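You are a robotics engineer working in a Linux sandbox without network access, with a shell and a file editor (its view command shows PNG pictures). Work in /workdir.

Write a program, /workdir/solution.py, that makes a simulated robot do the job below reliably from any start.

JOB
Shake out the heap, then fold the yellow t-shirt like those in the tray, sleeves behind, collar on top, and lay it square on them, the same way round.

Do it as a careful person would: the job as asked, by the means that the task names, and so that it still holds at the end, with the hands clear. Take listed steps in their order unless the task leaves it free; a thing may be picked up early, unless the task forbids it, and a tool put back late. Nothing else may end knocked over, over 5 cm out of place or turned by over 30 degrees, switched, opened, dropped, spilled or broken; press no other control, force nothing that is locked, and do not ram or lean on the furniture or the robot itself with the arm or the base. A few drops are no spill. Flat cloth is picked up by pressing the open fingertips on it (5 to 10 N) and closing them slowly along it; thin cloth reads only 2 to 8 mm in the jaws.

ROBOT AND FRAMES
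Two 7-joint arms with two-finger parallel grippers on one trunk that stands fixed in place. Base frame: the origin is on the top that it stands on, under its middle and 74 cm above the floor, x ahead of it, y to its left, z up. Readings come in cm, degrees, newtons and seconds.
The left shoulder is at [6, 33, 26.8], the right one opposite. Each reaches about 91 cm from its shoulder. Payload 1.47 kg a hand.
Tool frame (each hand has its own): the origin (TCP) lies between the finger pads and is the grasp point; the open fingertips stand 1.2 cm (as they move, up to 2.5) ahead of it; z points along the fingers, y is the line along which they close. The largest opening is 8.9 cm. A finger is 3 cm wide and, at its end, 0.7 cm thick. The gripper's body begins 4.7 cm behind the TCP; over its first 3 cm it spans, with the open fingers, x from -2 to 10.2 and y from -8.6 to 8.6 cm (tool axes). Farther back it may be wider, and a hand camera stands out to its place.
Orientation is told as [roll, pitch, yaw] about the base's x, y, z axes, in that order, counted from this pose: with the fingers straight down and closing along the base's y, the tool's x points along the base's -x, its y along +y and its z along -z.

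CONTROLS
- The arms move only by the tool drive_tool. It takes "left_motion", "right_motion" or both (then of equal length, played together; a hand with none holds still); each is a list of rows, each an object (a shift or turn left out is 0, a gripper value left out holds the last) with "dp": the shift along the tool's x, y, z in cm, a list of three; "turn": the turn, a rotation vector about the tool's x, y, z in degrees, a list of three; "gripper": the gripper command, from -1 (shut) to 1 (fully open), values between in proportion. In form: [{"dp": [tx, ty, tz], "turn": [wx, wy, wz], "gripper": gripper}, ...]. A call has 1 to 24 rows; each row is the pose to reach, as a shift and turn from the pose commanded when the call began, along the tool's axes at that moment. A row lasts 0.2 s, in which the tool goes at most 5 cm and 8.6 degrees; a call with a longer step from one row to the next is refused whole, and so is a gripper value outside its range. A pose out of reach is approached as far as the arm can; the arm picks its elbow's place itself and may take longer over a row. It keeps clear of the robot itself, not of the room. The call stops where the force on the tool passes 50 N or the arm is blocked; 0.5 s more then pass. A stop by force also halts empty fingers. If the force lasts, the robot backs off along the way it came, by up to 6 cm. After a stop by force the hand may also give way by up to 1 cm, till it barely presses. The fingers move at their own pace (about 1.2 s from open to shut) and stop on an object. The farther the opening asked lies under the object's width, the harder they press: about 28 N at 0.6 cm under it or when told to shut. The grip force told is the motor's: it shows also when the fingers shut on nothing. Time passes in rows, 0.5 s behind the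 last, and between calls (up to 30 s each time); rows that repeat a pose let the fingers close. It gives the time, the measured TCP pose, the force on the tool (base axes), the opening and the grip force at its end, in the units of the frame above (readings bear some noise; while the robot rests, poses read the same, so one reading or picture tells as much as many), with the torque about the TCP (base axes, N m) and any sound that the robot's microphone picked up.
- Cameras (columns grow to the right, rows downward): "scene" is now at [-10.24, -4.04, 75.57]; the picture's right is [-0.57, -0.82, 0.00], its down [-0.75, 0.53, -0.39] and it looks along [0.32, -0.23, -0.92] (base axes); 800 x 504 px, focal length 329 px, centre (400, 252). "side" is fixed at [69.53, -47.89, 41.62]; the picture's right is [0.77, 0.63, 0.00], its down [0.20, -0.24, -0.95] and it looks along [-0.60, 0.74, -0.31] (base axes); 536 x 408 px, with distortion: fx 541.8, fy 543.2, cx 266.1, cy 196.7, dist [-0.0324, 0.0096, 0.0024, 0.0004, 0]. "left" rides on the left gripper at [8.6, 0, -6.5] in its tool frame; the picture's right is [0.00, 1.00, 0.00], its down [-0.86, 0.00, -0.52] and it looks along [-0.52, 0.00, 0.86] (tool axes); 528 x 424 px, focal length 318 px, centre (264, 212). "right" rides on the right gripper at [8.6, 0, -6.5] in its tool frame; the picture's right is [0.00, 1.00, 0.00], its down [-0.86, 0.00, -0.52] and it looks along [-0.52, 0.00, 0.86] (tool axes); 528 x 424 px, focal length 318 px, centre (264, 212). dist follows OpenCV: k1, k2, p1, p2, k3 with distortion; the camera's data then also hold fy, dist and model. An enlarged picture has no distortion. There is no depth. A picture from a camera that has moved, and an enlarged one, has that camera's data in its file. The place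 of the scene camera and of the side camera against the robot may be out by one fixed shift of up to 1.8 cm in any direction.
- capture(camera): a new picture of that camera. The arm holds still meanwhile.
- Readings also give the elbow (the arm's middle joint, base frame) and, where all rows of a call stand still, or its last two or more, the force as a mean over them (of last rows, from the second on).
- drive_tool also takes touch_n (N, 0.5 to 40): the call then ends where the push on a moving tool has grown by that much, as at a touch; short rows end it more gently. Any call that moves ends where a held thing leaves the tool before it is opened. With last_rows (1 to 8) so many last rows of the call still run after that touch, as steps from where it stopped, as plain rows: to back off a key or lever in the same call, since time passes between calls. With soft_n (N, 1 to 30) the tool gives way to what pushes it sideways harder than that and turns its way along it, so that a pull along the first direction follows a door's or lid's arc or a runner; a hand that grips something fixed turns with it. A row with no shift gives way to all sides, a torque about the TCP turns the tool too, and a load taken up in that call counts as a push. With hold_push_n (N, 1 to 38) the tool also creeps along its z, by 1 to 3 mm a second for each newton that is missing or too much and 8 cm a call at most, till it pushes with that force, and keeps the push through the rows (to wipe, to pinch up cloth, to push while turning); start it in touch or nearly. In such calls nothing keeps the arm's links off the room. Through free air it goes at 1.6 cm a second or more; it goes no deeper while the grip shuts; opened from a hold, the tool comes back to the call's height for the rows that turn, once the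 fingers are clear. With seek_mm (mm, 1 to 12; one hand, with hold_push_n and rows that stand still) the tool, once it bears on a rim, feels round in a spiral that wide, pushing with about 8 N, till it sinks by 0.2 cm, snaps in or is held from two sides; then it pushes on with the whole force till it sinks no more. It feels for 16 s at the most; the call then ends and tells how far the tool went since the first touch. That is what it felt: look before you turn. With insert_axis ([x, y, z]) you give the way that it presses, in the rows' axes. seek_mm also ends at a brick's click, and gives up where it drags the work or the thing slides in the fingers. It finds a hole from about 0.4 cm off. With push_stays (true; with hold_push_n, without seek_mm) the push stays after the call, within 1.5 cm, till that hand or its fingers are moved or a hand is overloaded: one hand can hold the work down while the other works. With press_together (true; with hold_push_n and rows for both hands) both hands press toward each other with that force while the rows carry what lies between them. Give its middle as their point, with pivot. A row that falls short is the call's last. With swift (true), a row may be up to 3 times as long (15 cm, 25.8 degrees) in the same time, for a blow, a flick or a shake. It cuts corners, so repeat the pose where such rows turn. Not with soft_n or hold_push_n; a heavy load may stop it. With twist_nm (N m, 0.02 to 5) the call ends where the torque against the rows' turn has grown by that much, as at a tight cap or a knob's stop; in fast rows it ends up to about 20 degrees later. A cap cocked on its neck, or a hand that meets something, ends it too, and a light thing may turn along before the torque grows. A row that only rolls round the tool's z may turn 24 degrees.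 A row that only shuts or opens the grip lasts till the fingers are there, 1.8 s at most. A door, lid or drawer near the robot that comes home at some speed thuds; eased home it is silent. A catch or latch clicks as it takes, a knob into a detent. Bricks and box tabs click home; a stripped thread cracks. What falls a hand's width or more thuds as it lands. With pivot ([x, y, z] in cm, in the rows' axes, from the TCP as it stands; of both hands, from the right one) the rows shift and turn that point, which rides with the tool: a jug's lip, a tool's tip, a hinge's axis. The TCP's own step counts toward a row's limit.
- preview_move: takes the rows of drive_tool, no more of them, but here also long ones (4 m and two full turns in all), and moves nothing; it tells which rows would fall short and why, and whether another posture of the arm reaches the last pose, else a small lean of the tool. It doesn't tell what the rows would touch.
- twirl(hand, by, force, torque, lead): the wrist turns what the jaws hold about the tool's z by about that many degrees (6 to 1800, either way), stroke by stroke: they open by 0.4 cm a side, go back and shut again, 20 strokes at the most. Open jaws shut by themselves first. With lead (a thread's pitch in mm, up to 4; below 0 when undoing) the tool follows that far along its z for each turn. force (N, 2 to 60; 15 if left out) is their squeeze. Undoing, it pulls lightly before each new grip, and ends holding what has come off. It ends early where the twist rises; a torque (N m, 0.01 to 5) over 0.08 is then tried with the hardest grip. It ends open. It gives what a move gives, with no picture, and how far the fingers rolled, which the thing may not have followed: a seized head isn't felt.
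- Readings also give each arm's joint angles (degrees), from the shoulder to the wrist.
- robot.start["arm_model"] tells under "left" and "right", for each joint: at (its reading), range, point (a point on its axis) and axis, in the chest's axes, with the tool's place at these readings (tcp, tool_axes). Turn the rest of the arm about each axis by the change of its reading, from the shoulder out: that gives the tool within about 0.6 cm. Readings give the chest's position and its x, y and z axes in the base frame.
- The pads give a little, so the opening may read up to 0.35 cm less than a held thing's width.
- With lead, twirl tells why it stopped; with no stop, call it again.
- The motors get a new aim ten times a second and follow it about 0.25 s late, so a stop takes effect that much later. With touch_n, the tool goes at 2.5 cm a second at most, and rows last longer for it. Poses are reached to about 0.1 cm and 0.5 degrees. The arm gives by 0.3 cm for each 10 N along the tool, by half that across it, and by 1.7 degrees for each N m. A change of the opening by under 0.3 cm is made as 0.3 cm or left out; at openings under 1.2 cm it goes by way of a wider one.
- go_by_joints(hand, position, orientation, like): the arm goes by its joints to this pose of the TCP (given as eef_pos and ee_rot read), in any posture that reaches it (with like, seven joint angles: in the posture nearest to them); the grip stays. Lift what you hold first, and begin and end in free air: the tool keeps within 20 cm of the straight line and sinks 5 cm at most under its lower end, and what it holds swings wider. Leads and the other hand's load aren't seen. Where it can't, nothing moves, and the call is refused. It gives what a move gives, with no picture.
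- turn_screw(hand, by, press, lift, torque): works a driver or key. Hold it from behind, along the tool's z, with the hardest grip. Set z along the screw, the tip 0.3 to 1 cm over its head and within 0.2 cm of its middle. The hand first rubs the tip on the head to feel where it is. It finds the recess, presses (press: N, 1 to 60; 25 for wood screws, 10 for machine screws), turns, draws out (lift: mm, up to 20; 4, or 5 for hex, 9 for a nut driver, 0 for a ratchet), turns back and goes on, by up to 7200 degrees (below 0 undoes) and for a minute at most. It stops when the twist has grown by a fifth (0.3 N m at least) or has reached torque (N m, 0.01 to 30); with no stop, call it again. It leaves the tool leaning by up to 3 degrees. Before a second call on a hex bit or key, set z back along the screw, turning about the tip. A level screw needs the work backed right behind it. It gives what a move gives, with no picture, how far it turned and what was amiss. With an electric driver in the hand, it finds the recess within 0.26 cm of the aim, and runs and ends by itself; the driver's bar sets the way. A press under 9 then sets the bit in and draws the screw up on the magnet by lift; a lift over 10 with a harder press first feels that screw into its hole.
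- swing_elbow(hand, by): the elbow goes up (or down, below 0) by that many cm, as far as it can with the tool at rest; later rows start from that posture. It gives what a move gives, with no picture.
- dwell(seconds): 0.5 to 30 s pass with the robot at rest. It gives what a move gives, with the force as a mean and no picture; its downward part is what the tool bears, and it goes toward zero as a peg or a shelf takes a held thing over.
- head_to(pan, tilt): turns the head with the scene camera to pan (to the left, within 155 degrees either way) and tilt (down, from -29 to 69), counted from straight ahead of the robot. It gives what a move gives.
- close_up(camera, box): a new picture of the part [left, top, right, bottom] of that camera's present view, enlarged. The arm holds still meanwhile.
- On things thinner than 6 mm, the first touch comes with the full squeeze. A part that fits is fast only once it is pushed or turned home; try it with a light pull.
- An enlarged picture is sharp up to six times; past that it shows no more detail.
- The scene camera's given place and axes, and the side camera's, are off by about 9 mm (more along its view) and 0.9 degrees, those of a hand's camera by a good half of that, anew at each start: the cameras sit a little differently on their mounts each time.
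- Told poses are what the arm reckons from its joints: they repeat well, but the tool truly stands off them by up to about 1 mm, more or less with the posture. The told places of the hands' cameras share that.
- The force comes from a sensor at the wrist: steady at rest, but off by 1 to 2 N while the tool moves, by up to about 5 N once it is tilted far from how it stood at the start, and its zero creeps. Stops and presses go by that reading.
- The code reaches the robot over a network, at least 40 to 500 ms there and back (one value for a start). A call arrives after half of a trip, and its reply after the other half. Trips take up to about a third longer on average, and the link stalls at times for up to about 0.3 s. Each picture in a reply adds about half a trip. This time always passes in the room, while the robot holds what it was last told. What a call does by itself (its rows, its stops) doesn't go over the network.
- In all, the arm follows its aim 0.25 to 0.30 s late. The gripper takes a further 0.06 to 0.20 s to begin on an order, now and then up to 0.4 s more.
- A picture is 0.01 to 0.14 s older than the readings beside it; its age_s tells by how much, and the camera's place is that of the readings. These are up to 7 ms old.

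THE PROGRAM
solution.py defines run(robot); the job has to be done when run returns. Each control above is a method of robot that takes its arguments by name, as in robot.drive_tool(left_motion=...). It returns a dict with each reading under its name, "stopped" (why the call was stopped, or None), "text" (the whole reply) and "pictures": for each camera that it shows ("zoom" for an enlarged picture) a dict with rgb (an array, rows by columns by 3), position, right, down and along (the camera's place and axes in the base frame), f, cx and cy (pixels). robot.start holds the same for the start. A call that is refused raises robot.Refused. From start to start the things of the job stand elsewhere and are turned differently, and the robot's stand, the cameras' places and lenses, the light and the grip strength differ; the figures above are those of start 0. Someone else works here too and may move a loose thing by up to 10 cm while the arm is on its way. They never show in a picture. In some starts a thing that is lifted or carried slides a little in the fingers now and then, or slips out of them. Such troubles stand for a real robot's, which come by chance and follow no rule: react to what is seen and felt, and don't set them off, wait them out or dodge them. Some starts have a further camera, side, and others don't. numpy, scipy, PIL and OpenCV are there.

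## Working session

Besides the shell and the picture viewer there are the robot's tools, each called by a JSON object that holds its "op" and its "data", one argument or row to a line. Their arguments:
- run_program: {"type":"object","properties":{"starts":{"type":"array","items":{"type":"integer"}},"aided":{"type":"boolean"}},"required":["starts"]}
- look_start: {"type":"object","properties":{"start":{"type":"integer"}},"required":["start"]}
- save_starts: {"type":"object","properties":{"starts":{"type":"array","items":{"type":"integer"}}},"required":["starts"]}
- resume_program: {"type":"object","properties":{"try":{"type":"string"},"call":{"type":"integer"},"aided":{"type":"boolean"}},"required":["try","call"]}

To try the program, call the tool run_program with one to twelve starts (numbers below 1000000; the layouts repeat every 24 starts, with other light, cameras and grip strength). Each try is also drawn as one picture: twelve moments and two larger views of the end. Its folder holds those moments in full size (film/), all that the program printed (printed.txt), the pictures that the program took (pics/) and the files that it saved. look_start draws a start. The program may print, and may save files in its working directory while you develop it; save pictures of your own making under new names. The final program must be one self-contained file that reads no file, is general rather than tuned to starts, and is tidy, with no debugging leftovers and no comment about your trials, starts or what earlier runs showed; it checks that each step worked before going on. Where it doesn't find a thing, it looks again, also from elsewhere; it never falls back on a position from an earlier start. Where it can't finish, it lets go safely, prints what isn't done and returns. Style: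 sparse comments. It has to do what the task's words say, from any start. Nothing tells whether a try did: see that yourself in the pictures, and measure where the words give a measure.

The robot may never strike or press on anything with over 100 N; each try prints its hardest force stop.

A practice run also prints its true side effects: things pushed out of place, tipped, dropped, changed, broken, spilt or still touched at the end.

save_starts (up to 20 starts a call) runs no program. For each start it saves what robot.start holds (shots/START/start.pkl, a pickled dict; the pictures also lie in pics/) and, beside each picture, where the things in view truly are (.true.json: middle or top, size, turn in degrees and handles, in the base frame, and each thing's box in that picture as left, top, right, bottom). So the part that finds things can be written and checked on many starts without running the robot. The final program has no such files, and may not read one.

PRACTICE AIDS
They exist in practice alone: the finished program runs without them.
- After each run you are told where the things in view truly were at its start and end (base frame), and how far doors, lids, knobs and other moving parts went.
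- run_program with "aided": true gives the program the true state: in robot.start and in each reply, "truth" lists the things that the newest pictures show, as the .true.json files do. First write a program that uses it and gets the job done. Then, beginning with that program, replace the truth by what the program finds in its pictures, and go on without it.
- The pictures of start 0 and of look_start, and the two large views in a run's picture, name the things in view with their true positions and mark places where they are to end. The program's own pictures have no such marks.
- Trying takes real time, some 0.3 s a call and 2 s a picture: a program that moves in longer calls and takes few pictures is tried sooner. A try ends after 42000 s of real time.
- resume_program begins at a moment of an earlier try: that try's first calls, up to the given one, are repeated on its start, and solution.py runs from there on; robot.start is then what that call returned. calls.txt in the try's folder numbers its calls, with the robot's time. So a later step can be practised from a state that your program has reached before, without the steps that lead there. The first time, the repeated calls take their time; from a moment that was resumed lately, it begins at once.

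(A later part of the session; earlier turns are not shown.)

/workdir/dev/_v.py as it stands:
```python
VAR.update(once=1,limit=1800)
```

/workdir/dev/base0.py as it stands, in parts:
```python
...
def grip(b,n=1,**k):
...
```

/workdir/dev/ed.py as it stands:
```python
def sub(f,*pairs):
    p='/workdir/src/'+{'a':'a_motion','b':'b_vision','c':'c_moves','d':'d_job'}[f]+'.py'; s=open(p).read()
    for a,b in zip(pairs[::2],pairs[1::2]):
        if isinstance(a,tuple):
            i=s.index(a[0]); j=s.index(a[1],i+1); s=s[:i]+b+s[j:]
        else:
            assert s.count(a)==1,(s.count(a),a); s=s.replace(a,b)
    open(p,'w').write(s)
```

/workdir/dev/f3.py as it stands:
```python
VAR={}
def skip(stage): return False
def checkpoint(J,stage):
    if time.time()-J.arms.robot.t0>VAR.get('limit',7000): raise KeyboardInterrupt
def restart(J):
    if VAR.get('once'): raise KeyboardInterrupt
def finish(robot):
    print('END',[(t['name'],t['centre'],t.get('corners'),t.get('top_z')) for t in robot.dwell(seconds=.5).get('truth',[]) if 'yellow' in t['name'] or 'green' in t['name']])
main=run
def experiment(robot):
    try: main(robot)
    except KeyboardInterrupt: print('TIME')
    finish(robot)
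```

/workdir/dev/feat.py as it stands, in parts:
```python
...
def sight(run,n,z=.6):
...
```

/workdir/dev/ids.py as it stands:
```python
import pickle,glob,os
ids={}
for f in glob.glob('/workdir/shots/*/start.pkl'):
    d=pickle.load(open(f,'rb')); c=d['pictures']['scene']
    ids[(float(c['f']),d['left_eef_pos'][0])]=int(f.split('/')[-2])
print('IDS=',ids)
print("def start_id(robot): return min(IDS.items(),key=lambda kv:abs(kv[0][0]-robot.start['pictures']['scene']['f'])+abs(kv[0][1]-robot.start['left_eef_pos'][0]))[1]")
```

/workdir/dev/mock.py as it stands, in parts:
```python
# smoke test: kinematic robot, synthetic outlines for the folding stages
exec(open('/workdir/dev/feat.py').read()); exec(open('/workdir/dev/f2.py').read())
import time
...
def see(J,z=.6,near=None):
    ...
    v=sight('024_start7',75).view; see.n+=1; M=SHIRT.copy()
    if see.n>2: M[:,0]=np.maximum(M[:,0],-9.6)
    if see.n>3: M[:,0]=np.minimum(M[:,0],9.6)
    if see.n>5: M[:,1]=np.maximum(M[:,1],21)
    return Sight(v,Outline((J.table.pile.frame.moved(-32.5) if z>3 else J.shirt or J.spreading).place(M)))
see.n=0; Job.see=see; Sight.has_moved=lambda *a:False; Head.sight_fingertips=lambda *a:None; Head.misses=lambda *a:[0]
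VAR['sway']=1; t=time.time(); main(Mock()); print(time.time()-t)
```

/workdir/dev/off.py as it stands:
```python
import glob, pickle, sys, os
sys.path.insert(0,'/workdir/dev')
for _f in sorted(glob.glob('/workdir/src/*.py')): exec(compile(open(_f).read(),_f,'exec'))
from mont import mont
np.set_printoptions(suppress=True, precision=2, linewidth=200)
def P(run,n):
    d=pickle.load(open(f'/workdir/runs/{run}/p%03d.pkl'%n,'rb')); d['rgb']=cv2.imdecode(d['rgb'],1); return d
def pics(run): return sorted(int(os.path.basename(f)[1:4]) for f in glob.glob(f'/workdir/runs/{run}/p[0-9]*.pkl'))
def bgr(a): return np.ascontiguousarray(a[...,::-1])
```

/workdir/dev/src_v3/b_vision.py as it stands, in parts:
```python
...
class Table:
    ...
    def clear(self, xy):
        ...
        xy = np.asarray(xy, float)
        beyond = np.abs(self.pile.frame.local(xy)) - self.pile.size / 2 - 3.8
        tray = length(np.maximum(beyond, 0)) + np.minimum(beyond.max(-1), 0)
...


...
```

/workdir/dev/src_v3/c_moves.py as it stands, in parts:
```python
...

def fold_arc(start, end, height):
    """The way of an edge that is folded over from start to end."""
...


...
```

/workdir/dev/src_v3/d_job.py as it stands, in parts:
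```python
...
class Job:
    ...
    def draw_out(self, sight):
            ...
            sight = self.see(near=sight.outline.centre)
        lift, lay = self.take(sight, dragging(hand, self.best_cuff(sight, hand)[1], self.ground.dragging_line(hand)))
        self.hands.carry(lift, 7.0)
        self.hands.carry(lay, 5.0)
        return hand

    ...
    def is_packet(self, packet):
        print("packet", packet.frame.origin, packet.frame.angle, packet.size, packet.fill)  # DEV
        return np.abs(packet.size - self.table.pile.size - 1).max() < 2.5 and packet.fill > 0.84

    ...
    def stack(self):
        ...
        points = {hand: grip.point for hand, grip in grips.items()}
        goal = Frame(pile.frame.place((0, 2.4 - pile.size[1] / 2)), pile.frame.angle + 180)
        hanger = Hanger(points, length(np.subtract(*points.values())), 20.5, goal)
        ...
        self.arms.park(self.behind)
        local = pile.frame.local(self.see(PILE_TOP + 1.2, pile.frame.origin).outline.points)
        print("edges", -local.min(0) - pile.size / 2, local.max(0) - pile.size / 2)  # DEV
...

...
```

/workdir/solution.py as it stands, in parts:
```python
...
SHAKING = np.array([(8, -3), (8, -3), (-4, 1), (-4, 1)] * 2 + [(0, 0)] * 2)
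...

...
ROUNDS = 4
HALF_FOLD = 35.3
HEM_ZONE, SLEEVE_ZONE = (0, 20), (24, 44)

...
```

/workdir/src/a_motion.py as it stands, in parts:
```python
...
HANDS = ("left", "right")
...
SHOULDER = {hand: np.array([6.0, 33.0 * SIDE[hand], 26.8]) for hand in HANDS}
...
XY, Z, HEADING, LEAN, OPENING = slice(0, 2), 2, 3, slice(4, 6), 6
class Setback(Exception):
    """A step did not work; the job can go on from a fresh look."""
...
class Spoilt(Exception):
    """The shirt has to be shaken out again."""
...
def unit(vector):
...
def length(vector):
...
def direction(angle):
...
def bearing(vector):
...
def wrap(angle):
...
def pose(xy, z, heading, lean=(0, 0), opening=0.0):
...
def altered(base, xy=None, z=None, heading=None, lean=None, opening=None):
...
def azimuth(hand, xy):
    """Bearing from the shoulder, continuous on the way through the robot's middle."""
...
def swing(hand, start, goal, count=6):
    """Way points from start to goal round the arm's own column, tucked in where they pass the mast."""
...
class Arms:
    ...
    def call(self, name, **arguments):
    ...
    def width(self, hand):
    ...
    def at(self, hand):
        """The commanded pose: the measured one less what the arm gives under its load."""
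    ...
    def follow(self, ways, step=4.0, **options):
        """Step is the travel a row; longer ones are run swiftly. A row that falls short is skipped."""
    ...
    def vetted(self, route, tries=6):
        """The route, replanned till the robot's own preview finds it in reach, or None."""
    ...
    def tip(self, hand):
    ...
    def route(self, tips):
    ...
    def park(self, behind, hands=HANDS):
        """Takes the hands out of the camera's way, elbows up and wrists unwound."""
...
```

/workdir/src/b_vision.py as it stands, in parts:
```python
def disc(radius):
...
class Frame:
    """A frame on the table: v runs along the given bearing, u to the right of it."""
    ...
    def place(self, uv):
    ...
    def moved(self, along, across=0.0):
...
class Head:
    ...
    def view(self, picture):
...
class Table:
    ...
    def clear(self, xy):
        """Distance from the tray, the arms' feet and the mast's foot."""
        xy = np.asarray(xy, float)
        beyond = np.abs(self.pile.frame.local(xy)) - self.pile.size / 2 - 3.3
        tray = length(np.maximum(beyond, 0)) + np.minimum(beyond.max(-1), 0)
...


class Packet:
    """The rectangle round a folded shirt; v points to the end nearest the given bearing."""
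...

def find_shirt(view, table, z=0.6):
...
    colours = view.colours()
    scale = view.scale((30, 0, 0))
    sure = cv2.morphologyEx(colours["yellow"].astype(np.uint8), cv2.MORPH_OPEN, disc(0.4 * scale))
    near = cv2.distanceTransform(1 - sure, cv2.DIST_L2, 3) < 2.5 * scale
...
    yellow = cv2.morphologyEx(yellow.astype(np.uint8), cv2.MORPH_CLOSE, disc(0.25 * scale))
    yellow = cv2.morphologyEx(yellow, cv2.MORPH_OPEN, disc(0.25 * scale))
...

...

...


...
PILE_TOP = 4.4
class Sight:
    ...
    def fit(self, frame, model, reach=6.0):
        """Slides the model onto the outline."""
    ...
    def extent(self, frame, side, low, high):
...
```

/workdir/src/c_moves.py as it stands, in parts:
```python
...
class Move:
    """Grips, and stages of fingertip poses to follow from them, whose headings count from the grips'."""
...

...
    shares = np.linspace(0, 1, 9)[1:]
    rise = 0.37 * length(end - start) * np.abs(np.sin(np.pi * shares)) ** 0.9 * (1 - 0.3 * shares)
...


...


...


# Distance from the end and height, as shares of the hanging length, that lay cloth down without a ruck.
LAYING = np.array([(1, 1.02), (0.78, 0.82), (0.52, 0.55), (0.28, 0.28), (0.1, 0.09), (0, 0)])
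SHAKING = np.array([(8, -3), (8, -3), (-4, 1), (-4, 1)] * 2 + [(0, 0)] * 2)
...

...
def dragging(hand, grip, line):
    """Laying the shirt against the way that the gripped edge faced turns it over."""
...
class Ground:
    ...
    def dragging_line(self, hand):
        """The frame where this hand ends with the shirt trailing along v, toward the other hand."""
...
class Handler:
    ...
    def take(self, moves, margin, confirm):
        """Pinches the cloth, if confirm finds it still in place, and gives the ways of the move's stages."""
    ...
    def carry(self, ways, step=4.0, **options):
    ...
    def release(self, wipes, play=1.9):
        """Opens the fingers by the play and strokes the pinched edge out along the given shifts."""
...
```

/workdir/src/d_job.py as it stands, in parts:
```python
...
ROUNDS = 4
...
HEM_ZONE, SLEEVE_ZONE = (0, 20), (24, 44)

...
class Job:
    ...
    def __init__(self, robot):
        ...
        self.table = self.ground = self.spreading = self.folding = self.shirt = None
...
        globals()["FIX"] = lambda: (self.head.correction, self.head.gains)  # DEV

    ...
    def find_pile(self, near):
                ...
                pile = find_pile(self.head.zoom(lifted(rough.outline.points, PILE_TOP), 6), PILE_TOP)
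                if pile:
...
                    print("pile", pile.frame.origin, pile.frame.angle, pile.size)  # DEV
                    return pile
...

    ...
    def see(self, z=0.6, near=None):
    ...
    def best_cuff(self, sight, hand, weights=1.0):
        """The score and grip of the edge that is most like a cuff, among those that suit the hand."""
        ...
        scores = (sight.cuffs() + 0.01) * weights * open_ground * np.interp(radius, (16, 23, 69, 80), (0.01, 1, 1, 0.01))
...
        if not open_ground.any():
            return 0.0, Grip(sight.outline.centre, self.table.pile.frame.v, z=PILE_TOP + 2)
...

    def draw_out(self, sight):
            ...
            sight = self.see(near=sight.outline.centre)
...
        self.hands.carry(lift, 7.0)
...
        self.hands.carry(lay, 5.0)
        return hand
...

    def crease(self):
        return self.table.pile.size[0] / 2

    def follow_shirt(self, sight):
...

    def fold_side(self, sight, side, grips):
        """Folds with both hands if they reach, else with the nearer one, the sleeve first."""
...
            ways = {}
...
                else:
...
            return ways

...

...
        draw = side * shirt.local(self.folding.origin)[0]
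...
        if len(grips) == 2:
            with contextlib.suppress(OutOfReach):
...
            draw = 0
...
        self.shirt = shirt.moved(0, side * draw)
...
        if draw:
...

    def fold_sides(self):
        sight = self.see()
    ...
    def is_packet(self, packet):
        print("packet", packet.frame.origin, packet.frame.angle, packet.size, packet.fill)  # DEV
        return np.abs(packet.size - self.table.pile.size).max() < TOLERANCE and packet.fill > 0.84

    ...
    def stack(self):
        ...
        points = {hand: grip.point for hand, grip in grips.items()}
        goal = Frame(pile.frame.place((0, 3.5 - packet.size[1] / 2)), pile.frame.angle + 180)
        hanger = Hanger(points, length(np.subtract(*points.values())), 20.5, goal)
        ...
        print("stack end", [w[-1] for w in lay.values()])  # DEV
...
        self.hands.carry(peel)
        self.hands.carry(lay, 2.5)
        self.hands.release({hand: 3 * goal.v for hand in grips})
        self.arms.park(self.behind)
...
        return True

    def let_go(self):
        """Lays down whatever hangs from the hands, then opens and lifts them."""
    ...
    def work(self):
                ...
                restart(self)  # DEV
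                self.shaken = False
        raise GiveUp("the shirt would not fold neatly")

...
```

View /workdir/view/a.jpg

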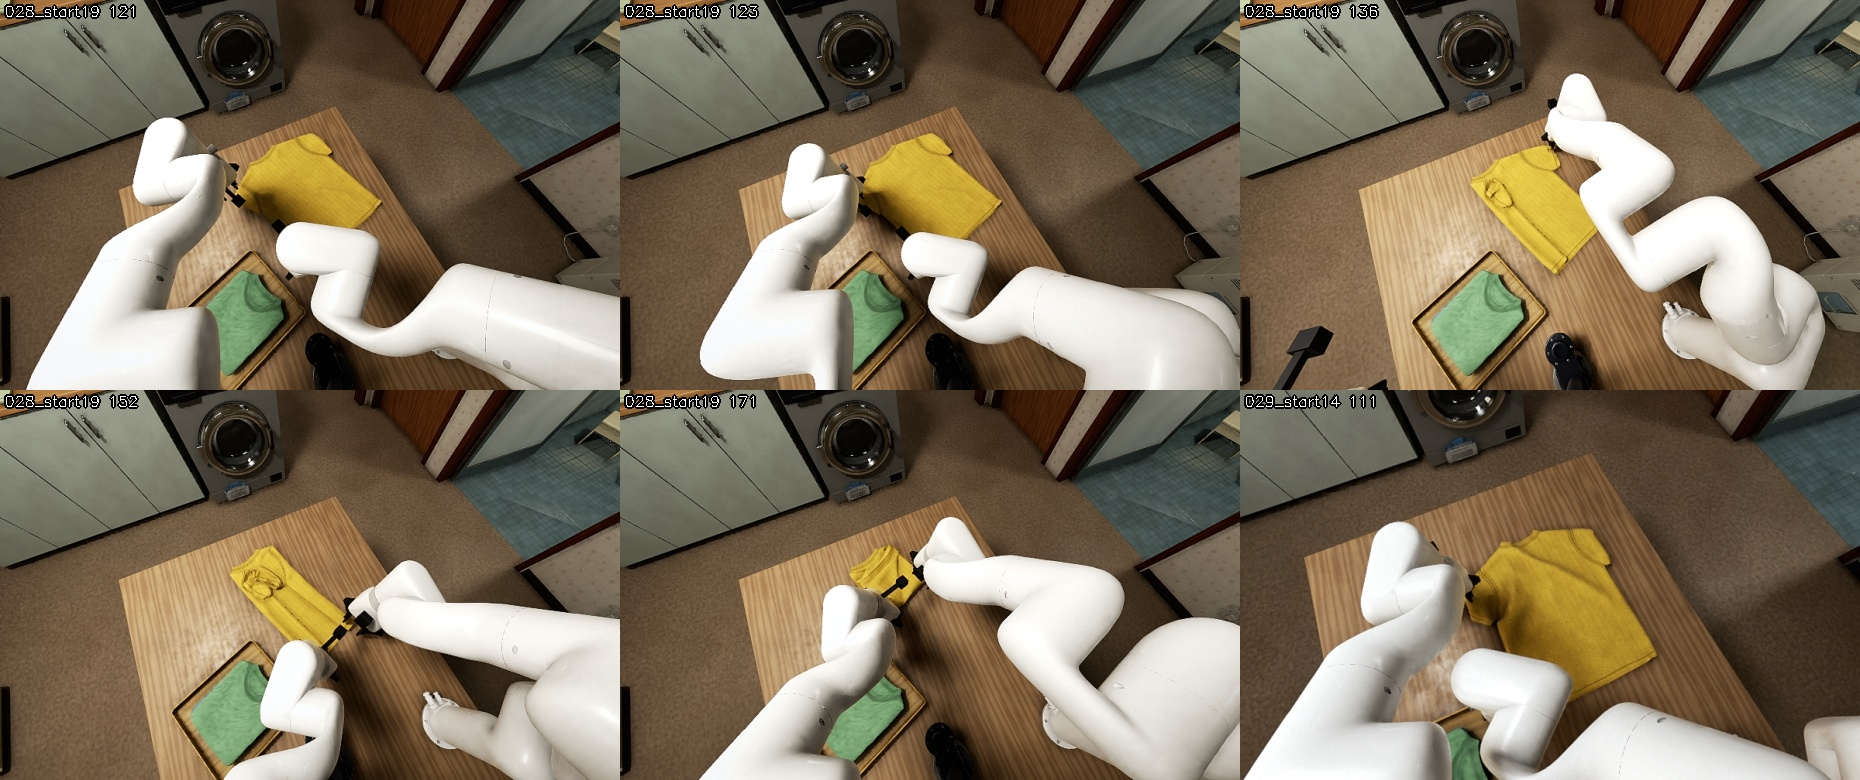

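```bash
cd /workdir; cat > /tmp/e.py <<'E'
exec(open('/workdir/dev/ed.py').read())
sub('c',('def fold_arc(start, end, height):','# Distance from the end and height'),'''def fold_arc(start, end, height, raised=0.7):
    """The way of an edge, held at the height raised, that is folded over from start to end."""
    shares = np.linspace(0, 1, 9)[1:]
    rise = 0.37 * length(end - start) * np.abs(np.sin(np.pi * shares)) ** 0.9 * (1 - 0.3 * shares)
    heights = np.maximum(0.7 + shares * (height - 0.7) + rise, raised + shares * (height - raised))
    return [pose(start + share * (end - start), z, 0) for share, z in zip(shares, heights)]


def sweeping_arc(start, end, height):
    """Overshoots in the air, so that the rest of a long edge falls over with the part that is held."""
    beyond = end + np.clip(12 - length(end - start) / 2, 0, 4) * unit(end - start)
    return fold_arc(start, beyond, 7 - length(end - start) / 12)[1::2] + [pose(end, height + 1, 0), pose(end, height, 0)]


def drawing(start, shift):
    """Draws the cloth along by its edge, which is held higher than the tray's rim."""
    return [pose(start + share * shift, z, 0) for share, z in ((0.15, 2.5), (0.5, DRAW_HEIGHT), (1, DRAW_HEIGHT))]


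''','DIAGONAL, DRAG, DRAW = 48, 6, 9','DIAGONAL, DRAG, DRAW, DRAW_HEIGHT = 48, 6, 9, 5')
sub('b',('def find_shirt(view, table, z=0.6):','    yellow = cv2.morphologyEx(yellow.astype'),'''def find_shirt(view, table, z=0.6):
    """The shirt's outline; on the pile only its lit top counts, as the tray's wood resembles it in shade."""
    colours = view.colours()
    scale = view.scale((30, 0, 0))
    sure = cv2.morphologyEx(colours["yellow"].astype(np.uint8), cv2.MORPH_OPEN, disc(0.4 * scale))
    near = cv2.distanceTransform(1 - sure, cv2.DIST_L2, 3) < 2.5 * scale
    yellow = near & (colours["shaded"] | colours["blue"] | colours["red"]) if z < PILE_TOP else sure
''')
sub('d','''        self.shaken = False
        globals()''','''        self.shaken, self.missed = False, []
        globals()''',
'''        if not open_ground.any():''','''        for point in self.missed:
            scores *= np.interp(length(points - point), (4, 6), (0.4, 1))
        if not open_ground.any():''',
'''        lift, lay = self.take(sight, dragging(hand, self.best_cuff(sight, hand)[1], self.ground.dragging_line(hand)))
        self.hands.carry(lift, 7.0)
''','''        _, grip = self.best_cuff(sight, hand)
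        self.missed.append(grip.point)
        lift, lay = self.take(sight, dragging(hand, grip, self.ground.dragging_line(hand)))
        self.hands.carry(lift, 7.0)
        self.missed.clear()
''',
'''    def crease(self):
        return self.table.pile.size[0] / 2 + 0.5
''','''    def crease(self):
        return self.table.pile.size[0] / 2
''',
'''                if pile:
''','''                if pile:
                    pile.size += ROUNDED_EDGES
''','HALF_FOLD = 35.3\n','HALF_FOLD, ROUNDED_EDGES, TOLERANCE = 35.3, 1.0, 2.3\n',
('    def fold_side(','    def fold_sides('),'''    def fold_side(self, sight, side, grips):
        """Folds with both hands if they reach, else with the nearer one, the sleeve first."""
        def arcs(shirt, points, raised=0.7):
            ways = {}
            for hand, point in points.items():
                u, v = shirt.local(point)
                end = shirt.place((side * (2 * crease + (0.2 if v > 20 else -0.6) - raised / 10) - u, v))
                if len(points) < len(grips):
                    ways[hand] = sweeping_arc(point, end + 0.06 * length(end - point) * shirt.v - 0.8 * side * shirt.u, 2.5)
                else:
                    ways[hand] = fold_arc(point, end, 2.5 if v > 20 else 1.9, raised)
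            return ways

        def move(hands):
            held = dict(zip(hands, grips))
            if not draw:
                return Move(held, arcs(shirt, {hand: grip.point for hand, grip in held.items()}))
            ways = {hand: drawing(grip.point, draw * side * shirt.u) for hand, grip in held.items()}
            ends = {hand: way[-1][XY] for hand, way in ways.items()}
            return Move(held, ways, arcs(shirt.moved(0, side * draw), ends, DRAW_HEIGHT))

        shirt, crease, stages = self.shirt, self.crease(), None
        opposite = sight.extent(shirt, -side, 10, 40)
        if opposite < crease + 4:
            crease -= np.clip(opposite - crease - 0.4, -0.4, 1.2)
        draw = side * shirt.local(self.folding.origin)[0]
        draw = min(draw, DRAW + 2) * (draw > 4)
        if len(grips) == 2:
            with contextlib.suppress(OutOfReach):
                stages = self.take(sight, move(HANDS), move(HANDS[::-1]), margin=-2 if draw else 1.5)
        if not stages:
            draw = 0
            stages = self.take(sight, *(move([hand]) for hand in HANDS))
        print("side", side, list(stages[0]), [shirt.local(g.point) for g in grips], draw, crease)  # DEV
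        self.shirt = shirt.moved(0, side * draw)
        self.hands.carry(stages[0])
        if draw:
            trailing_edges = shirt.local(sight.outline.points[::4])
            trailing_edges = trailing_edges[np.abs(side * trailing_edges[:, 0] + 6) < 11]
            self.shirt = self.see().fit(self.shirt, trailing_edges, 3.0)
            print("drawn", shirt.local(self.shirt.origin), self.shirt.angle - shirt.angle)  # DEV
            points = {hand: self.arms.tip(hand)[XY] for hand in HANDS}
            self.hands.carry(*self.hands.ways(arcs(self.shirt, points, DRAW_HEIGHT)))
        self.hands.release({hand: -3.5 * side * shirt.u for hand in stages[0]})

''',
'np.abs(packet.size - self.table.pile.size - 1).max() < 2.5','np.abs(packet.size - self.table.pile.size).max() < TOLERANCE',
'(0, 2.4 - pile.size[1] / 2)','(0, 3.5 - packet.size[1] / 2)',
'''        self.hands.carry(peel)
''','''        if min(self.arms.width(hand) for hand in HANDS) < 0.5:
            self.hands.release({hand: -2 * fold.v for hand in HANDS}, 3.2)
            raise Setback("not all layers are in the fingers")
        self.hands.carry(peel)
''',
('        local = pile.frame.local(self.see(PILE_TOP','    def let_go('),'''        laid = Packet(self.see(PILE_TOP + 2.4, pile.frame.origin).outline, pile.frame.angle)
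        local = pile.frame.local(laid.outline.points)
        edges = np.array([-local.min(0), local.max(0)]) - pile.size / 2
        print("edges", edges.ravel(), laid.frame.angle - pile.frame.angle, laid.size, laid.fill)  # DEV
        on_pile(self)  # DEV
        if np.abs(edges).max() > TOLERANCE + 0.3 or abs(wrap(laid.frame.angle - pile.frame.angle)) > 10 or laid.fill < 0.84:
            raise Spoilt("the shirt does not lie square on the pile")
        return True

''')
sub('b','self.pile.size / 2 - 3.8','self.pile.size / 2 - 3.3')
E
python3 /tmp/e.py; cat > /tmp/t2.py <<'E'
__name__='x'
exec(open('/workdir/dev/feat.py').read())
F=Frame((-22.9,-16.6),110.03)
for z in (5.6,6.2,6.8,7.4):
    s=sight('028_start19',182,z); l=F.local(s.outline.points); p=Packet(s.outline,110); print(z,np.array([-l.min(0),l.max(0)]).ravel()-[9.45,11.4]*2,p.frame.angle,p.size,p.fill, s.view.scale((30,0,0)), s.view.scale((-23,-16,0)))
cv2.imwrite('view/a.jpg',draw(s,z))
E
python3 /tmp/t2.py
```

```text
5.6 [0.64 2.3  0.19 0.75] 112.2711055198672 [19.42 25.63] 0.8914476173430903 21.705628455973272 15.56709160848157
6.2 [0.51 2.09 0.14 0.75] 112.3108943672667 [19.25 25.39] 0.8921753528745773 21.705628455973272 15.56709160848157
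6.8 [0.38 1.85 0.1  0.74] 112.34815884787577 [19.09 25.16] 0.8918797584614903 21.705628455973272 15.56709160848157
7.4 [0.24 1.62 0.07 0.75] 112.26791493141882 [18.92 24.96] 0.8918515058830342 21.705628455973272 15.56709160848157
```

View /workdir/view/a.jpg

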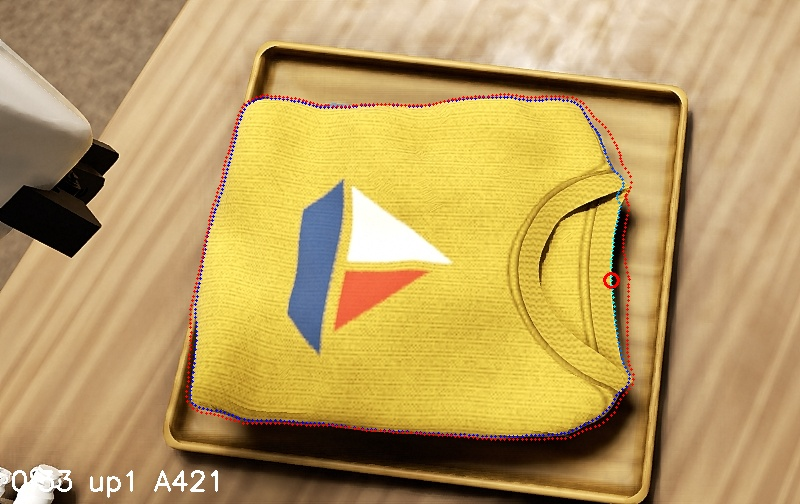

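```bash
cd /workdir; python3 - <<'E'
exec(open('/workdir/dev/ed.py').read())
sub('b','scale = view.scale((30, 0, 0))','scale = view.focal / 80')
sub('d','35.3, 1.0, 2.3','36.8, 1.0, 2.3')
E
cat >> dev/f3.py <<'E'
def on_pile(J):
    if not VAR.get('pat'): return
    R=J.arms.robot; finish(R); F=J.table.pile.frame; A=J.arms; h='right'
    def side():
        c=F.origin; out=unit(SHOULDER['left'][:2]-c) if not J.behind else direction(150)
        p=c+20*out; hd=bearing(out); hd=azimuth('left',p)+wrap(hd+180-azimuth('left',p))
        rt=A.vetted(A.route({'left':swing('left',A.tip('left'),pose(p,6,hd,50*out,8.9))}))
        if rt: A.follow(rt.stages[0],7.); A.call('capture',camera='left'); A.park(J.behind)
    try:
        side()
        for uv in ((-4.5,-8.5),(4.5,-8.5),(0,1)):
            p=F.place(uv); hd=azimuth(h,p)+wrap(2*(F.angle-azimuth(h,p)))/2
            A.follow(A.route({h:[pose(p,10,hd,opening=5)]}).stages[0],7.)
            A.follow({h:[altered(A.at(h),z=7)]},touch_n=3); print('pat',A.tip(h)[Z])
            A.follow({h:[altered(A.at(h),z=13)]})
        A.park(J.behind); J.see(PILE_TOP+2.4,F.origin)
    except Setback as e: print('pat failed',e); J.let_go(); A.park(J.behind)
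E
sed -i 's#dev/f2.py#dev/f3.py#' dev/mock.py; sed -i "s/if see.n>2: M/if see.n>3: M/; s/if see.n>3: M\[:,0\]=np.min/if see.n>4: M[:,0]=np.min/; s/if see.n>5/if see.n>6/; s/VAR\['sway'\]=1/VAR['pat']=1/" dev/mock.py; timeout 500 python3 dev/mock.py 2>&1| cut -c1-200 | head -64 | tail -32
echo "VAR.update(limit=7200,pat=1)" > dev/_v.py; dev/build.sh dev/f3.py dev/_v.py
```

```text
fit [-17.06  16.45] 174.0079392989152 0.04159987813549942 0.11413073917689782 [[15.9, 15.9, 22.5, 24.2], [15.9, 15.9, 22.5, 24.2]]
take margin 2.309598922729492 {'r': array([-52.79,  -3.87,   3.1 ,  13.38,   0.93,  -3.89,   3.8 ]), 'l': array([ -22.24,    0.69,    3.07, -185.99,   -0.42,   -3.98,    4.1 ])}
widths [0.7, 0.7]
side -1 ['right', 'left'] [array([-22. ,  34.1]), array([-14. ,   3.5])] 9.002449245079044 9.410551290080805
drawn [-9.  0.] 0.004767224995561037
STAGE fold_sides
fit [-18.01   7.5 ] 174.01886030701309 0.037594516787109344 0.12663068139929168 [[9.6, 9.6, 9.6, 9.6], [15.9, 15.9, 22.5, 24.2]]
take margin 5.514729564701099 {'l': array([ -48.61,   34.71,    3.1 , -206.25,    1.77,    3.59,    3.8 ])}
widths [0.7]
side 1 ['left'] [array([21.93, 33.98]), array([14. ,  3.5])] 0 9.623938406058466
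STAGE fold_sides
fit [-18.01   7.5 ] 174.01876106576117 0.03805401116911705 0.12415869489606171 [[9.6, 9.6, 9.6, 9.6], [9.6, 9.6, 9.6, 9.6]]
STAGE fold_in_half
packet [-39.79   9.78] 174.01876106576117 [19.2 43.8] 0.9788233290188583
fit [-18.01   7.5 ] 174.01866182450925 0.03805401116912027 0.12415869489611964 [[9.6, 9.6, 9.6, 9.6], [9.6, 9.6, 9.6, 9.6]]
take margin 1.4164233207702637 {'r': array([-18.96,   0.14,   2.95, 264.02,  -0.67, -10.56,   4.8 ]), 'l': array([ -17.24,   14.42,    2.98, -275.98,    5.92,   -1.56,    4.8 ])}
widths [0.7, 0.7]
STAGE fold_in_half
packet [-50.23  10.88] 174.01866182450925 [19.2 22.8] 0.9593220612298654
STAGE stack
pile [-28.13 -20.11] 85.78573378708958 [18.82 22.59]
packet [-50.23  10.88] 174.01866182450925 [19.2 22.8] 0.9593220612298654
take margin 2.282999277114868 {'r': array([-40.36,   1.65,   2.69,  84.02,   5.05, -28.53,   6.2 ]), 'l': array([ -38.75,   16.91,    2.92, -275.98,    7.96,   -0.83,    6.2 ])}
widths [0.7, 0.7]
stack end [array([-21.15, -28.51,   8.9 , 175.79,   9.  ,   0.  ,   0.  ]), array([ -36.46,  -26.47,    8.64, -184.21,  -14.  ,   24.25,    0.  ])]
edges [0.19 0.21 0.19 0.  ] 0.0 [19.2 22.8] 0.9593220829678689
END []
pat 7.3686317247485045
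pat 7.368631724748512
pat 7.36863172474851
The shirt is folded and lies on the pile.
5.085122108459473
```

{"op": "run_program", "data": {
  "starts": [46,44,57,27,18,36,32,24,6,15,16,23],
  "aided": true
}}

```text
start 46: the program ran to its end; ended at 262 s after 174 calls; force stops 0; side effects: none; picture: runs/030_start46/film.png
truly, at the start (base frame, cm): yellow t-shirt middle [59.1, -20.7, 3.2], its own corners (two of the hem, then the upper outer ends) [[59.5, -28.6, 0.1], [58.6, -21.4, 0.1], [68.9, -15.8, 0.1], [51.4, -26.2, 0.1]], the middle of its top edge [61.3, -12.3, 0.5], 20% lying open; folded green t-shirt middle [31.4, -22.1, 3.6], turned 14.0 degrees; folded blue t-shirt middle [30.5, -22.2, 1.5], turned 11.0 degrees; clothes tray middle [31.2, -22.4, 1.3], turned -78.0 degrees
truly, at the end (base frame, cm): yellow t-shirt middle [31.1, -23.5, 6.0], its own corners (two of the hem, then the upper outer ends) [[23.8, -17.1, 5.1], [33.0, -18.4, 4.8], [28.5, -20.5, 4.9], [32.8, -16.8, 5.8]], the middle of its top edge [27.4, -10.7, 4.2], 30% lying open; folded green t-shirt middle [31.4, -22.1, 3.6], turned 14.0 degrees; folded blue t-shirt middle [30.5, -22.2, 1.5], turned 11.0 degrees; clothes tray middle [31.2, -22.4, 1.3], turned -78.0 degrees

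start 44: the program ran to its end; ended at 263 s after 161 calls; force stops 0; side effects: none; picture: runs/030_start44/film.png
truly, at the start (base frame, cm): yellow t-shirt middle [41.3, 10.9, 3.2], its own corners (two of the hem, then the upper outer ends) [[33.4, 10.5, 0.1], [40.6, 11.4, 0.1], [46.2, 1.1, 0.1], [35.8, 18.6, 0.1]], the middle of its top edge [49.7, 8.7, 0.5], 21% lying open; folded green t-shirt middle [40.1, -29.8, 3.6], turned 111.0 degrees; folded blue t-shirt middle [40.3, -30.2, 1.5], turned 109.0 degrees; clothes tray middle [40.4, -30.0, 1.3], turned 20.0 degrees
truly, at the end (base frame, cm): yellow t-shirt middle [41.3, -29.4, 6.0], its own corners (two of the hem, then the upper outer ends) [[38.6, -36.5, 5.0], [34.1, -27.1, 5.1], [38.3, -29.3, 5.2], [41.4, -35.2, 6.3]], the middle of its top edge [29.4, -35.4, 4.3], 31% lying open; folded green t-shirt middle [40.1, -29.8, 3.6], turned 111.0 degrees; folded blue t-shirt middle [40.3, -30.2, 1.5], turned 109.0 degrees; clothes tray middle [40.4, -30.0, 1.3], turned 20.0 degrees

start 57: the program ran to its end; ended at 636 s after 481 calls; force stops 0; side effects: clothes tray tipped; kid pile tipped; clothes tray on the floor; kid pile on the floor; clothes tray was pushed out of place; kid pile was pushed out of place; picture: runs/030_start57/film.png
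truly, at the start (base frame, cm): yellow t-shirt middle [50.7, 9.1, 3.2], its own corners (two of the hem, then the upper outer ends) [[58.6, 9.6, 0.1], [51.4, 8.7, 0.1], [45.8, 18.9, 0.1], [56.2, 1.4, 0.1]], the middle of its top edge [42.3, 11.3, 0.5], 20% lying open; folded green t-shirt middle [54.1, -27.3, 3.6], turned 65.0 degrees; folded blue t-shirt middle [54.3, -28.2, 1.5], turned 63.0 degrees; clothes tray middle [54.3, -27.7, 1.3], turned -26.0 degrees
truly, at the end (base frame, cm): yellow t-shirt middle [58.3, 11.0, 1.2], its own corners (two of the hem, then the upper outer ends) [[51.9, 17.5, 0.2], [66.7, 34.3, 0.4], [51.0, 16.0, 0.4], [55.2, 6.2, 3.2]], the middle of its top edge [55.8, -0.7, 0.2], 42% lying open; folded green t-shirt middle [59.0, -30.6, 1.0], turned 62.0 degrees

start 27: the program ran to its end; ended at 288 s after 156 calls; force stops 0; side effects: none; picture: runs/030_start27/film.png
truly, at the start (base frame, cm): yellow t-shirt middle [40.7, 9.1, 3.2], its own corners (two of the hem, then the upper outer ends) [[48.6, 9.5, 0.1], [41.4, 8.6, 0.1], [35.8, 18.9, 0.1], [46.2, 1.4, 0.1]], the middle of its top edge [32.3, 11.3, 0.5], 20% lying open
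truly, at the end (base frame, cm): yellow t-shirt middle [46.3, -29.1, 5.8], its own corners (two of the hem, then the upper outer ends) [[37.2, -31.5, 5.1], [41.8, -21.3, 5.2], [42.8, -28.7, 5.1], [43.7, -31.5, 5.2]], the middle of its top edge [35.0, -23.9, 4.8], 31% lying open; folded green t-shirt middle [45.3, -28.8, 3.6], turned 66.0 degrees; folded blue t-shirt middle [45.5, -29.7, 1.5], turned 63.0 degrees; clothes tray middle [45.4, -29.2, 1.3], turned -25.0 degrees

start 18: the program ran to its end; ended at 432 s after 480 calls; force stops 0; side effects: none; picture: runs/030_start18/film.png
truly, at the start (base frame, cm): yellow t-shirt middle [40.7, 9.1, 3.2], its own corners (two of the hem, then the upper outer ends) [[48.6, 9.6, 0.1], [41.4, 8.7, 0.1], [35.8, 18.9, 0.1], [46.2, 1.4, 0.1]], the middle of its top edge [32.3, 11.3, 0.5], 20% lying open
truly, at the end (base frame, cm): yellow t-shirt middle [43.7, -31.8, 5.8], its own corners (two of the hem, then the upper outer ends) [[36.9, -35.0, 5.3], [39.8, -21.8, 5.1], [40.6, -30.4, 5.4], [40.9, -34.6, 5.5]], the middle of its top edge [30.5, -29.8, 4.0], 33% lying open; folded green t-shirt middle [42.6, -31.2, 3.6], turned 74.0 degrees; folded blue t-shirt middle [42.7, -31.6, 1.5], turned 72.0 degrees; clothes tray middle [42.8, -31.6, 1.3], turned -17.0 degrees

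start 36: the program ran to its end; ended at 406 s after 391 calls; force stops 0; side effects: none; picture: runs/030_start36/film.png
truly, at the start (base frame, cm): yellow t-shirt middle [14.1, -15.7, 3.2], its own corners (two of the hem, then the upper outer ends) [[14.5, -23.6, 0.1], [13.6, -16.4, 0.1], [23.9, -10.8, 0.1], [6.4, -21.2, 0.1]], the middle of its top edge [16.3, -7.3, 0.5], 20% lying open
truly, at the end (base frame, cm): yellow t-shirt middle [-14.9, -25.1, 5.9], its own corners (two of the hem, then the upper outer ends) [[-23.1, -19.8, 4.9], [-6.5, -17.2, 5.3], [-10.7, -17.3, 4.8], [-17.9, -21.9, 5.0]], the middle of its top edge [-19.0, -12.8, 4.8], 31% lying open; folded green t-shirt middle [-15.8, -23.5, 3.6], turned 1.0 degrees; folded blue t-shirt middle [-15.1, -22.4, 1.5], turned -5.0 degrees; clothes tray middle [-15.6, -22.6, 1.3], turned -93.0 degrees

start 32: the program ran to its end; ended at 622 s after 448 calls; force stops 0; side effects: clothes tray was pushed out of place; picture: runs/030_start32/film.png
truly, at the start (base frame, cm): yellow t-shirt middle [14.1, -15.7, 3.2], its own corners (two of the hem, then the upper outer ends) [[14.5, -23.6, 0.1], [13.6, -16.4, 0.1], [23.9, -10.8, 0.1], [6.4, -21.2, 0.1]], the middle of its top edge [16.3, -7.3, 0.5], 20% lying open
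truly, at the end (base frame, cm): yellow t-shirt middle [-52.2, 11.5, 0.6], its own corners (two of the hem, then the upper outer ends) [[-32.2, -3.5, 0.2], [-34.0, 28.1, 0.9], [-64.5, 34.8, 2.3], [-56.1, -9.6, 1.6]], the middle of its top edge [-51.0, 13.3, 0.6], 69% lying open; folded green t-shirt middle [-20.1, -22.8, 3.6], turned 15.0 degrees; folded blue t-shirt middle [-23.3, -26.6, 1.5], turned 17.0 degrees; clothes tray middle [-22.2, -29.4, 1.3], turned -74.0 degrees

start 24: the program ran to its end; ended at 525 s after 326 calls; force stops 0; side effects: none; picture: runs/030_start24/film.png
truly, at the start (base frame, cm): yellow t-shirt middle [9.1, -15.7, 3.2], its own corners (two of the hem, then the upper outer ends) [[9.5, -23.6, 0.1], [8.6, -16.4, 0.1], [18.9, -10.8, 0.1], [1.4, -21.2, 0.1]], the middle of its top edge [11.3, -7.3, 0.5], 20% lying open
truly, at the end (base frame, cm): yellow t-shirt middle [-46.5, 20.7, 0.5], its own corners (two of the hem, then the upper outer ends) [[-24.3, 37.1, 0.7], [-24.5, 5.9, 0.9], [-54.9, 5.7, 0.1], [-55.7, 35.6, 0.1]], the middle of its top edge [-66.2, 20.3, 0.2], 93% lying open; folded green t-shirt middle [-31.0, -20.8, 3.6], turned -18.0 degrees; folded blue t-shirt middle [-31.6, -21.0, 1.5], turned -21.0 degrees; clothes tray middle [-31.4, -21.0, 1.3], turned -110.0 degrees

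start 6: the program ran to its end; ended at 332 s after 188 calls; force stops 0; side effects: none; picture: runs/030_start6/film.png
truly, at the start (base frame, cm): yellow t-shirt middle [14.1, -15.7, 3.2], its own corners (two of the hem, then the upper outer ends) [[14.5, -23.6, 0.1], [13.6, -16.4, 0.1], [23.9, -10.8, 0.1], [6.4, -21.2, 0.1]], the middle of its top edge [16.3, -7.3, 0.5], 20% lying open
truly, at the end (base frame, cm): yellow t-shirt middle [-26.6, -25.1, 5.9], its own corners (two of the hem, then the upper outer ends) [[-34.8, -19.8, 5.7], [-23.5, -17.6, 5.2], [-25.7, -18.5, 4.9], [-26.2, -22.6, 5.4]], the middle of its top edge [-29.2, -12.4, 4.8], 30% lying open; folded green t-shirt middle [-27.1, -23.2, 3.6], turned 11.0 degrees; folded blue t-shirt middle [-28.0, -23.2, 1.5], turned 8.0 degrees; clothes tray middle [-27.3, -23.5, 1.3], turned -80.0 degrees

start 15: the program ran to its end; ended at 476 s after 329 calls; force stops 0; side effects: none; picture: runs/030_start15/film.png
truly, at the start (base frame, cm): yellow t-shirt middle [14.1, -15.7, 3.2], its own corners (two of the hem, then the upper outer ends) [[14.5, -23.6, 0.1], [13.6, -16.4, 0.1], [23.9, -10.8, 0.1], [6.4, -21.2, 0.1]], the middle of its top edge [16.3, -7.3, 0.5], 20% lying open
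truly, at the end (base frame, cm): yellow t-shirt middle [-46.2, 10.8, 0.5], its own corners (two of the hem, then the upper outer ends) [[-23.3, 23.3, 0.4], [-23.9, 4.9, 1.7], [-58.2, 7.3, 2.2], [-55.6, 31.5, 0.1]], the middle of its top edge [-65.8, 8.1, 0.2], 73% lying open; folded green t-shirt middle [-28.6, -23.0, 3.6], turned -1.0 degrees; folded blue t-shirt middle [-28.7, -23.1, 1.5], turned -4.0 degrees; clothes tray middle [-28.9, -23.2, 1.3], turned -92.0 degrees

start 16: the program ran to its end; ended at 297 s after 189 calls; force stops 0; side effects: none; picture: runs/030_start16/film.png
truly, at the start (base frame, cm): yellow t-shirt middle [9.1, -15.7, 3.2], its own corners (two of the hem, then the upper outer ends) [[9.5, -23.6, 0.1], [8.6, -16.4, 0.1], [18.9, -10.8, 0.1], [1.4, -21.2, 0.1]], the middle of its top edge [11.3, -7.3, 0.5], 20% lying open
truly, at the end (base frame, cm): yellow t-shirt middle [-23.9, -22.3, 6.0], its own corners (two of the hem, then the upper outer ends) [[-28.6, -14.5, 4.8], [-17.9, -16.3, 5.7], [-20.7, -20.5, 5.4], [-23.7, -20.0, 5.7]], the middle of its top edge [-23.3, -10.0, 4.8], 28% lying open; folded green t-shirt middle [-23.1, -21.0, 3.6], turned -10.0 degrees; folded blue t-shirt middle [-23.0, -21.2, 1.5], turned -12.0 degrees; clothes tray middle [-23.4, -21.2, 1.3], turned -101.0 degrees

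start 23: the program ran to its end; ended at 324 s after 189 calls; force stops 0; side effects: none; picture: runs/030_start23/film.png
truly, at the start (base frame, cm): yellow t-shirt middle [14.1, -15.7, 3.2], its own corners (two of the hem, then the upper outer ends) [[14.5, -23.6, 0.1], [13.6, -16.4, 0.1], [23.9, -10.8, 0.1], [6.4, -21.2, 0.1]], the middle of its top edge [16.3, -7.3, 0.5], 20% lying open
truly, at the end (base frame, cm): yellow t-shirt middle [-28.1, -20.0, 6.0], its own corners (two of the hem, then the upper outer ends) [[-40.4, -19.4, 7.5], [-26.9, -10.8, 5.0], [-27.0, -16.8, 5.6], [-31.1, -16.1, 5.3]], the middle of its top edge [-33.6, -8.5, 4.7], 31% lying open; folded green t-shirt middle [-28.8, -19.2, 3.6], turned 27.0 degrees; folded blue t-shirt middle [-28.7, -19.6, 1.5], turned 24.0 degrees; clothes tray middle [-28.9, -19.6, 1.3], turned -65.0 degrees
```

```bash
cd /workdir && ls runs | tail -15 && cat dev/ev.sh && cat dev/build.sh && wc -l src/*.py
```

```text
027_start9
028_start19
029_start14
030_start15
030_start16
030_start18
030_start23
030_start24
030_start27
030_start32
030_start36
030_start44
030_start46
030_start57
030_start6
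#!/bin/bash
# ev.sh run [pattern] : events only
for r in /workdir/runs/$1*; do echo "== $(basename $r) $(grep '^#' $r/log.txt | tail -1 | grep -o 'T[0-9]* t [0-9.]*')"; awk '/^#/{n=$1; if($0~/ t [0-9.]+ [a-zA-Z]/)print; next} /^     [lrT] /{next} {print n,$0}' $r/log.txt | sed 's/array//g; s/  */ /g; s/\([0-9]\.[0-9][0-9]\)[0-9]*/\1/g; s/, approached as far as the arm can//' | grep -v "route margin [3-9]" | grep -E "${2:-.}" | cut -c1-${3:-170}; done
#!/bin/bash
# build.sh [experiment file]; without one, builds the clean program
cd /workdir
if [ -z "$1" ]; then cat src/*.py | grep -v "# DEV" > solution.py; else
(cat src/*.py dev/hook.py; python3 dev/ids.py; cat "$@"; cat <<'X'

def run(robot):
    out=sys.stdout; sys.stdout=open('log.txt','w',buffering=1)
    try: experiment(Logged(robot))
    except Exception:
        import traceback; traceback.print_exc(file=sys.stdout)
    sys.stdout.close(); sys.stdout=out
X
) > solution.py; fi
python3 -c "import ast;ast.parse(open('solution.py').read())"
  386 src/a_motion.py
  386 src/b_vision.py
  244 src/c_moves.py
  386 src/d_job.py
 1402 total
```

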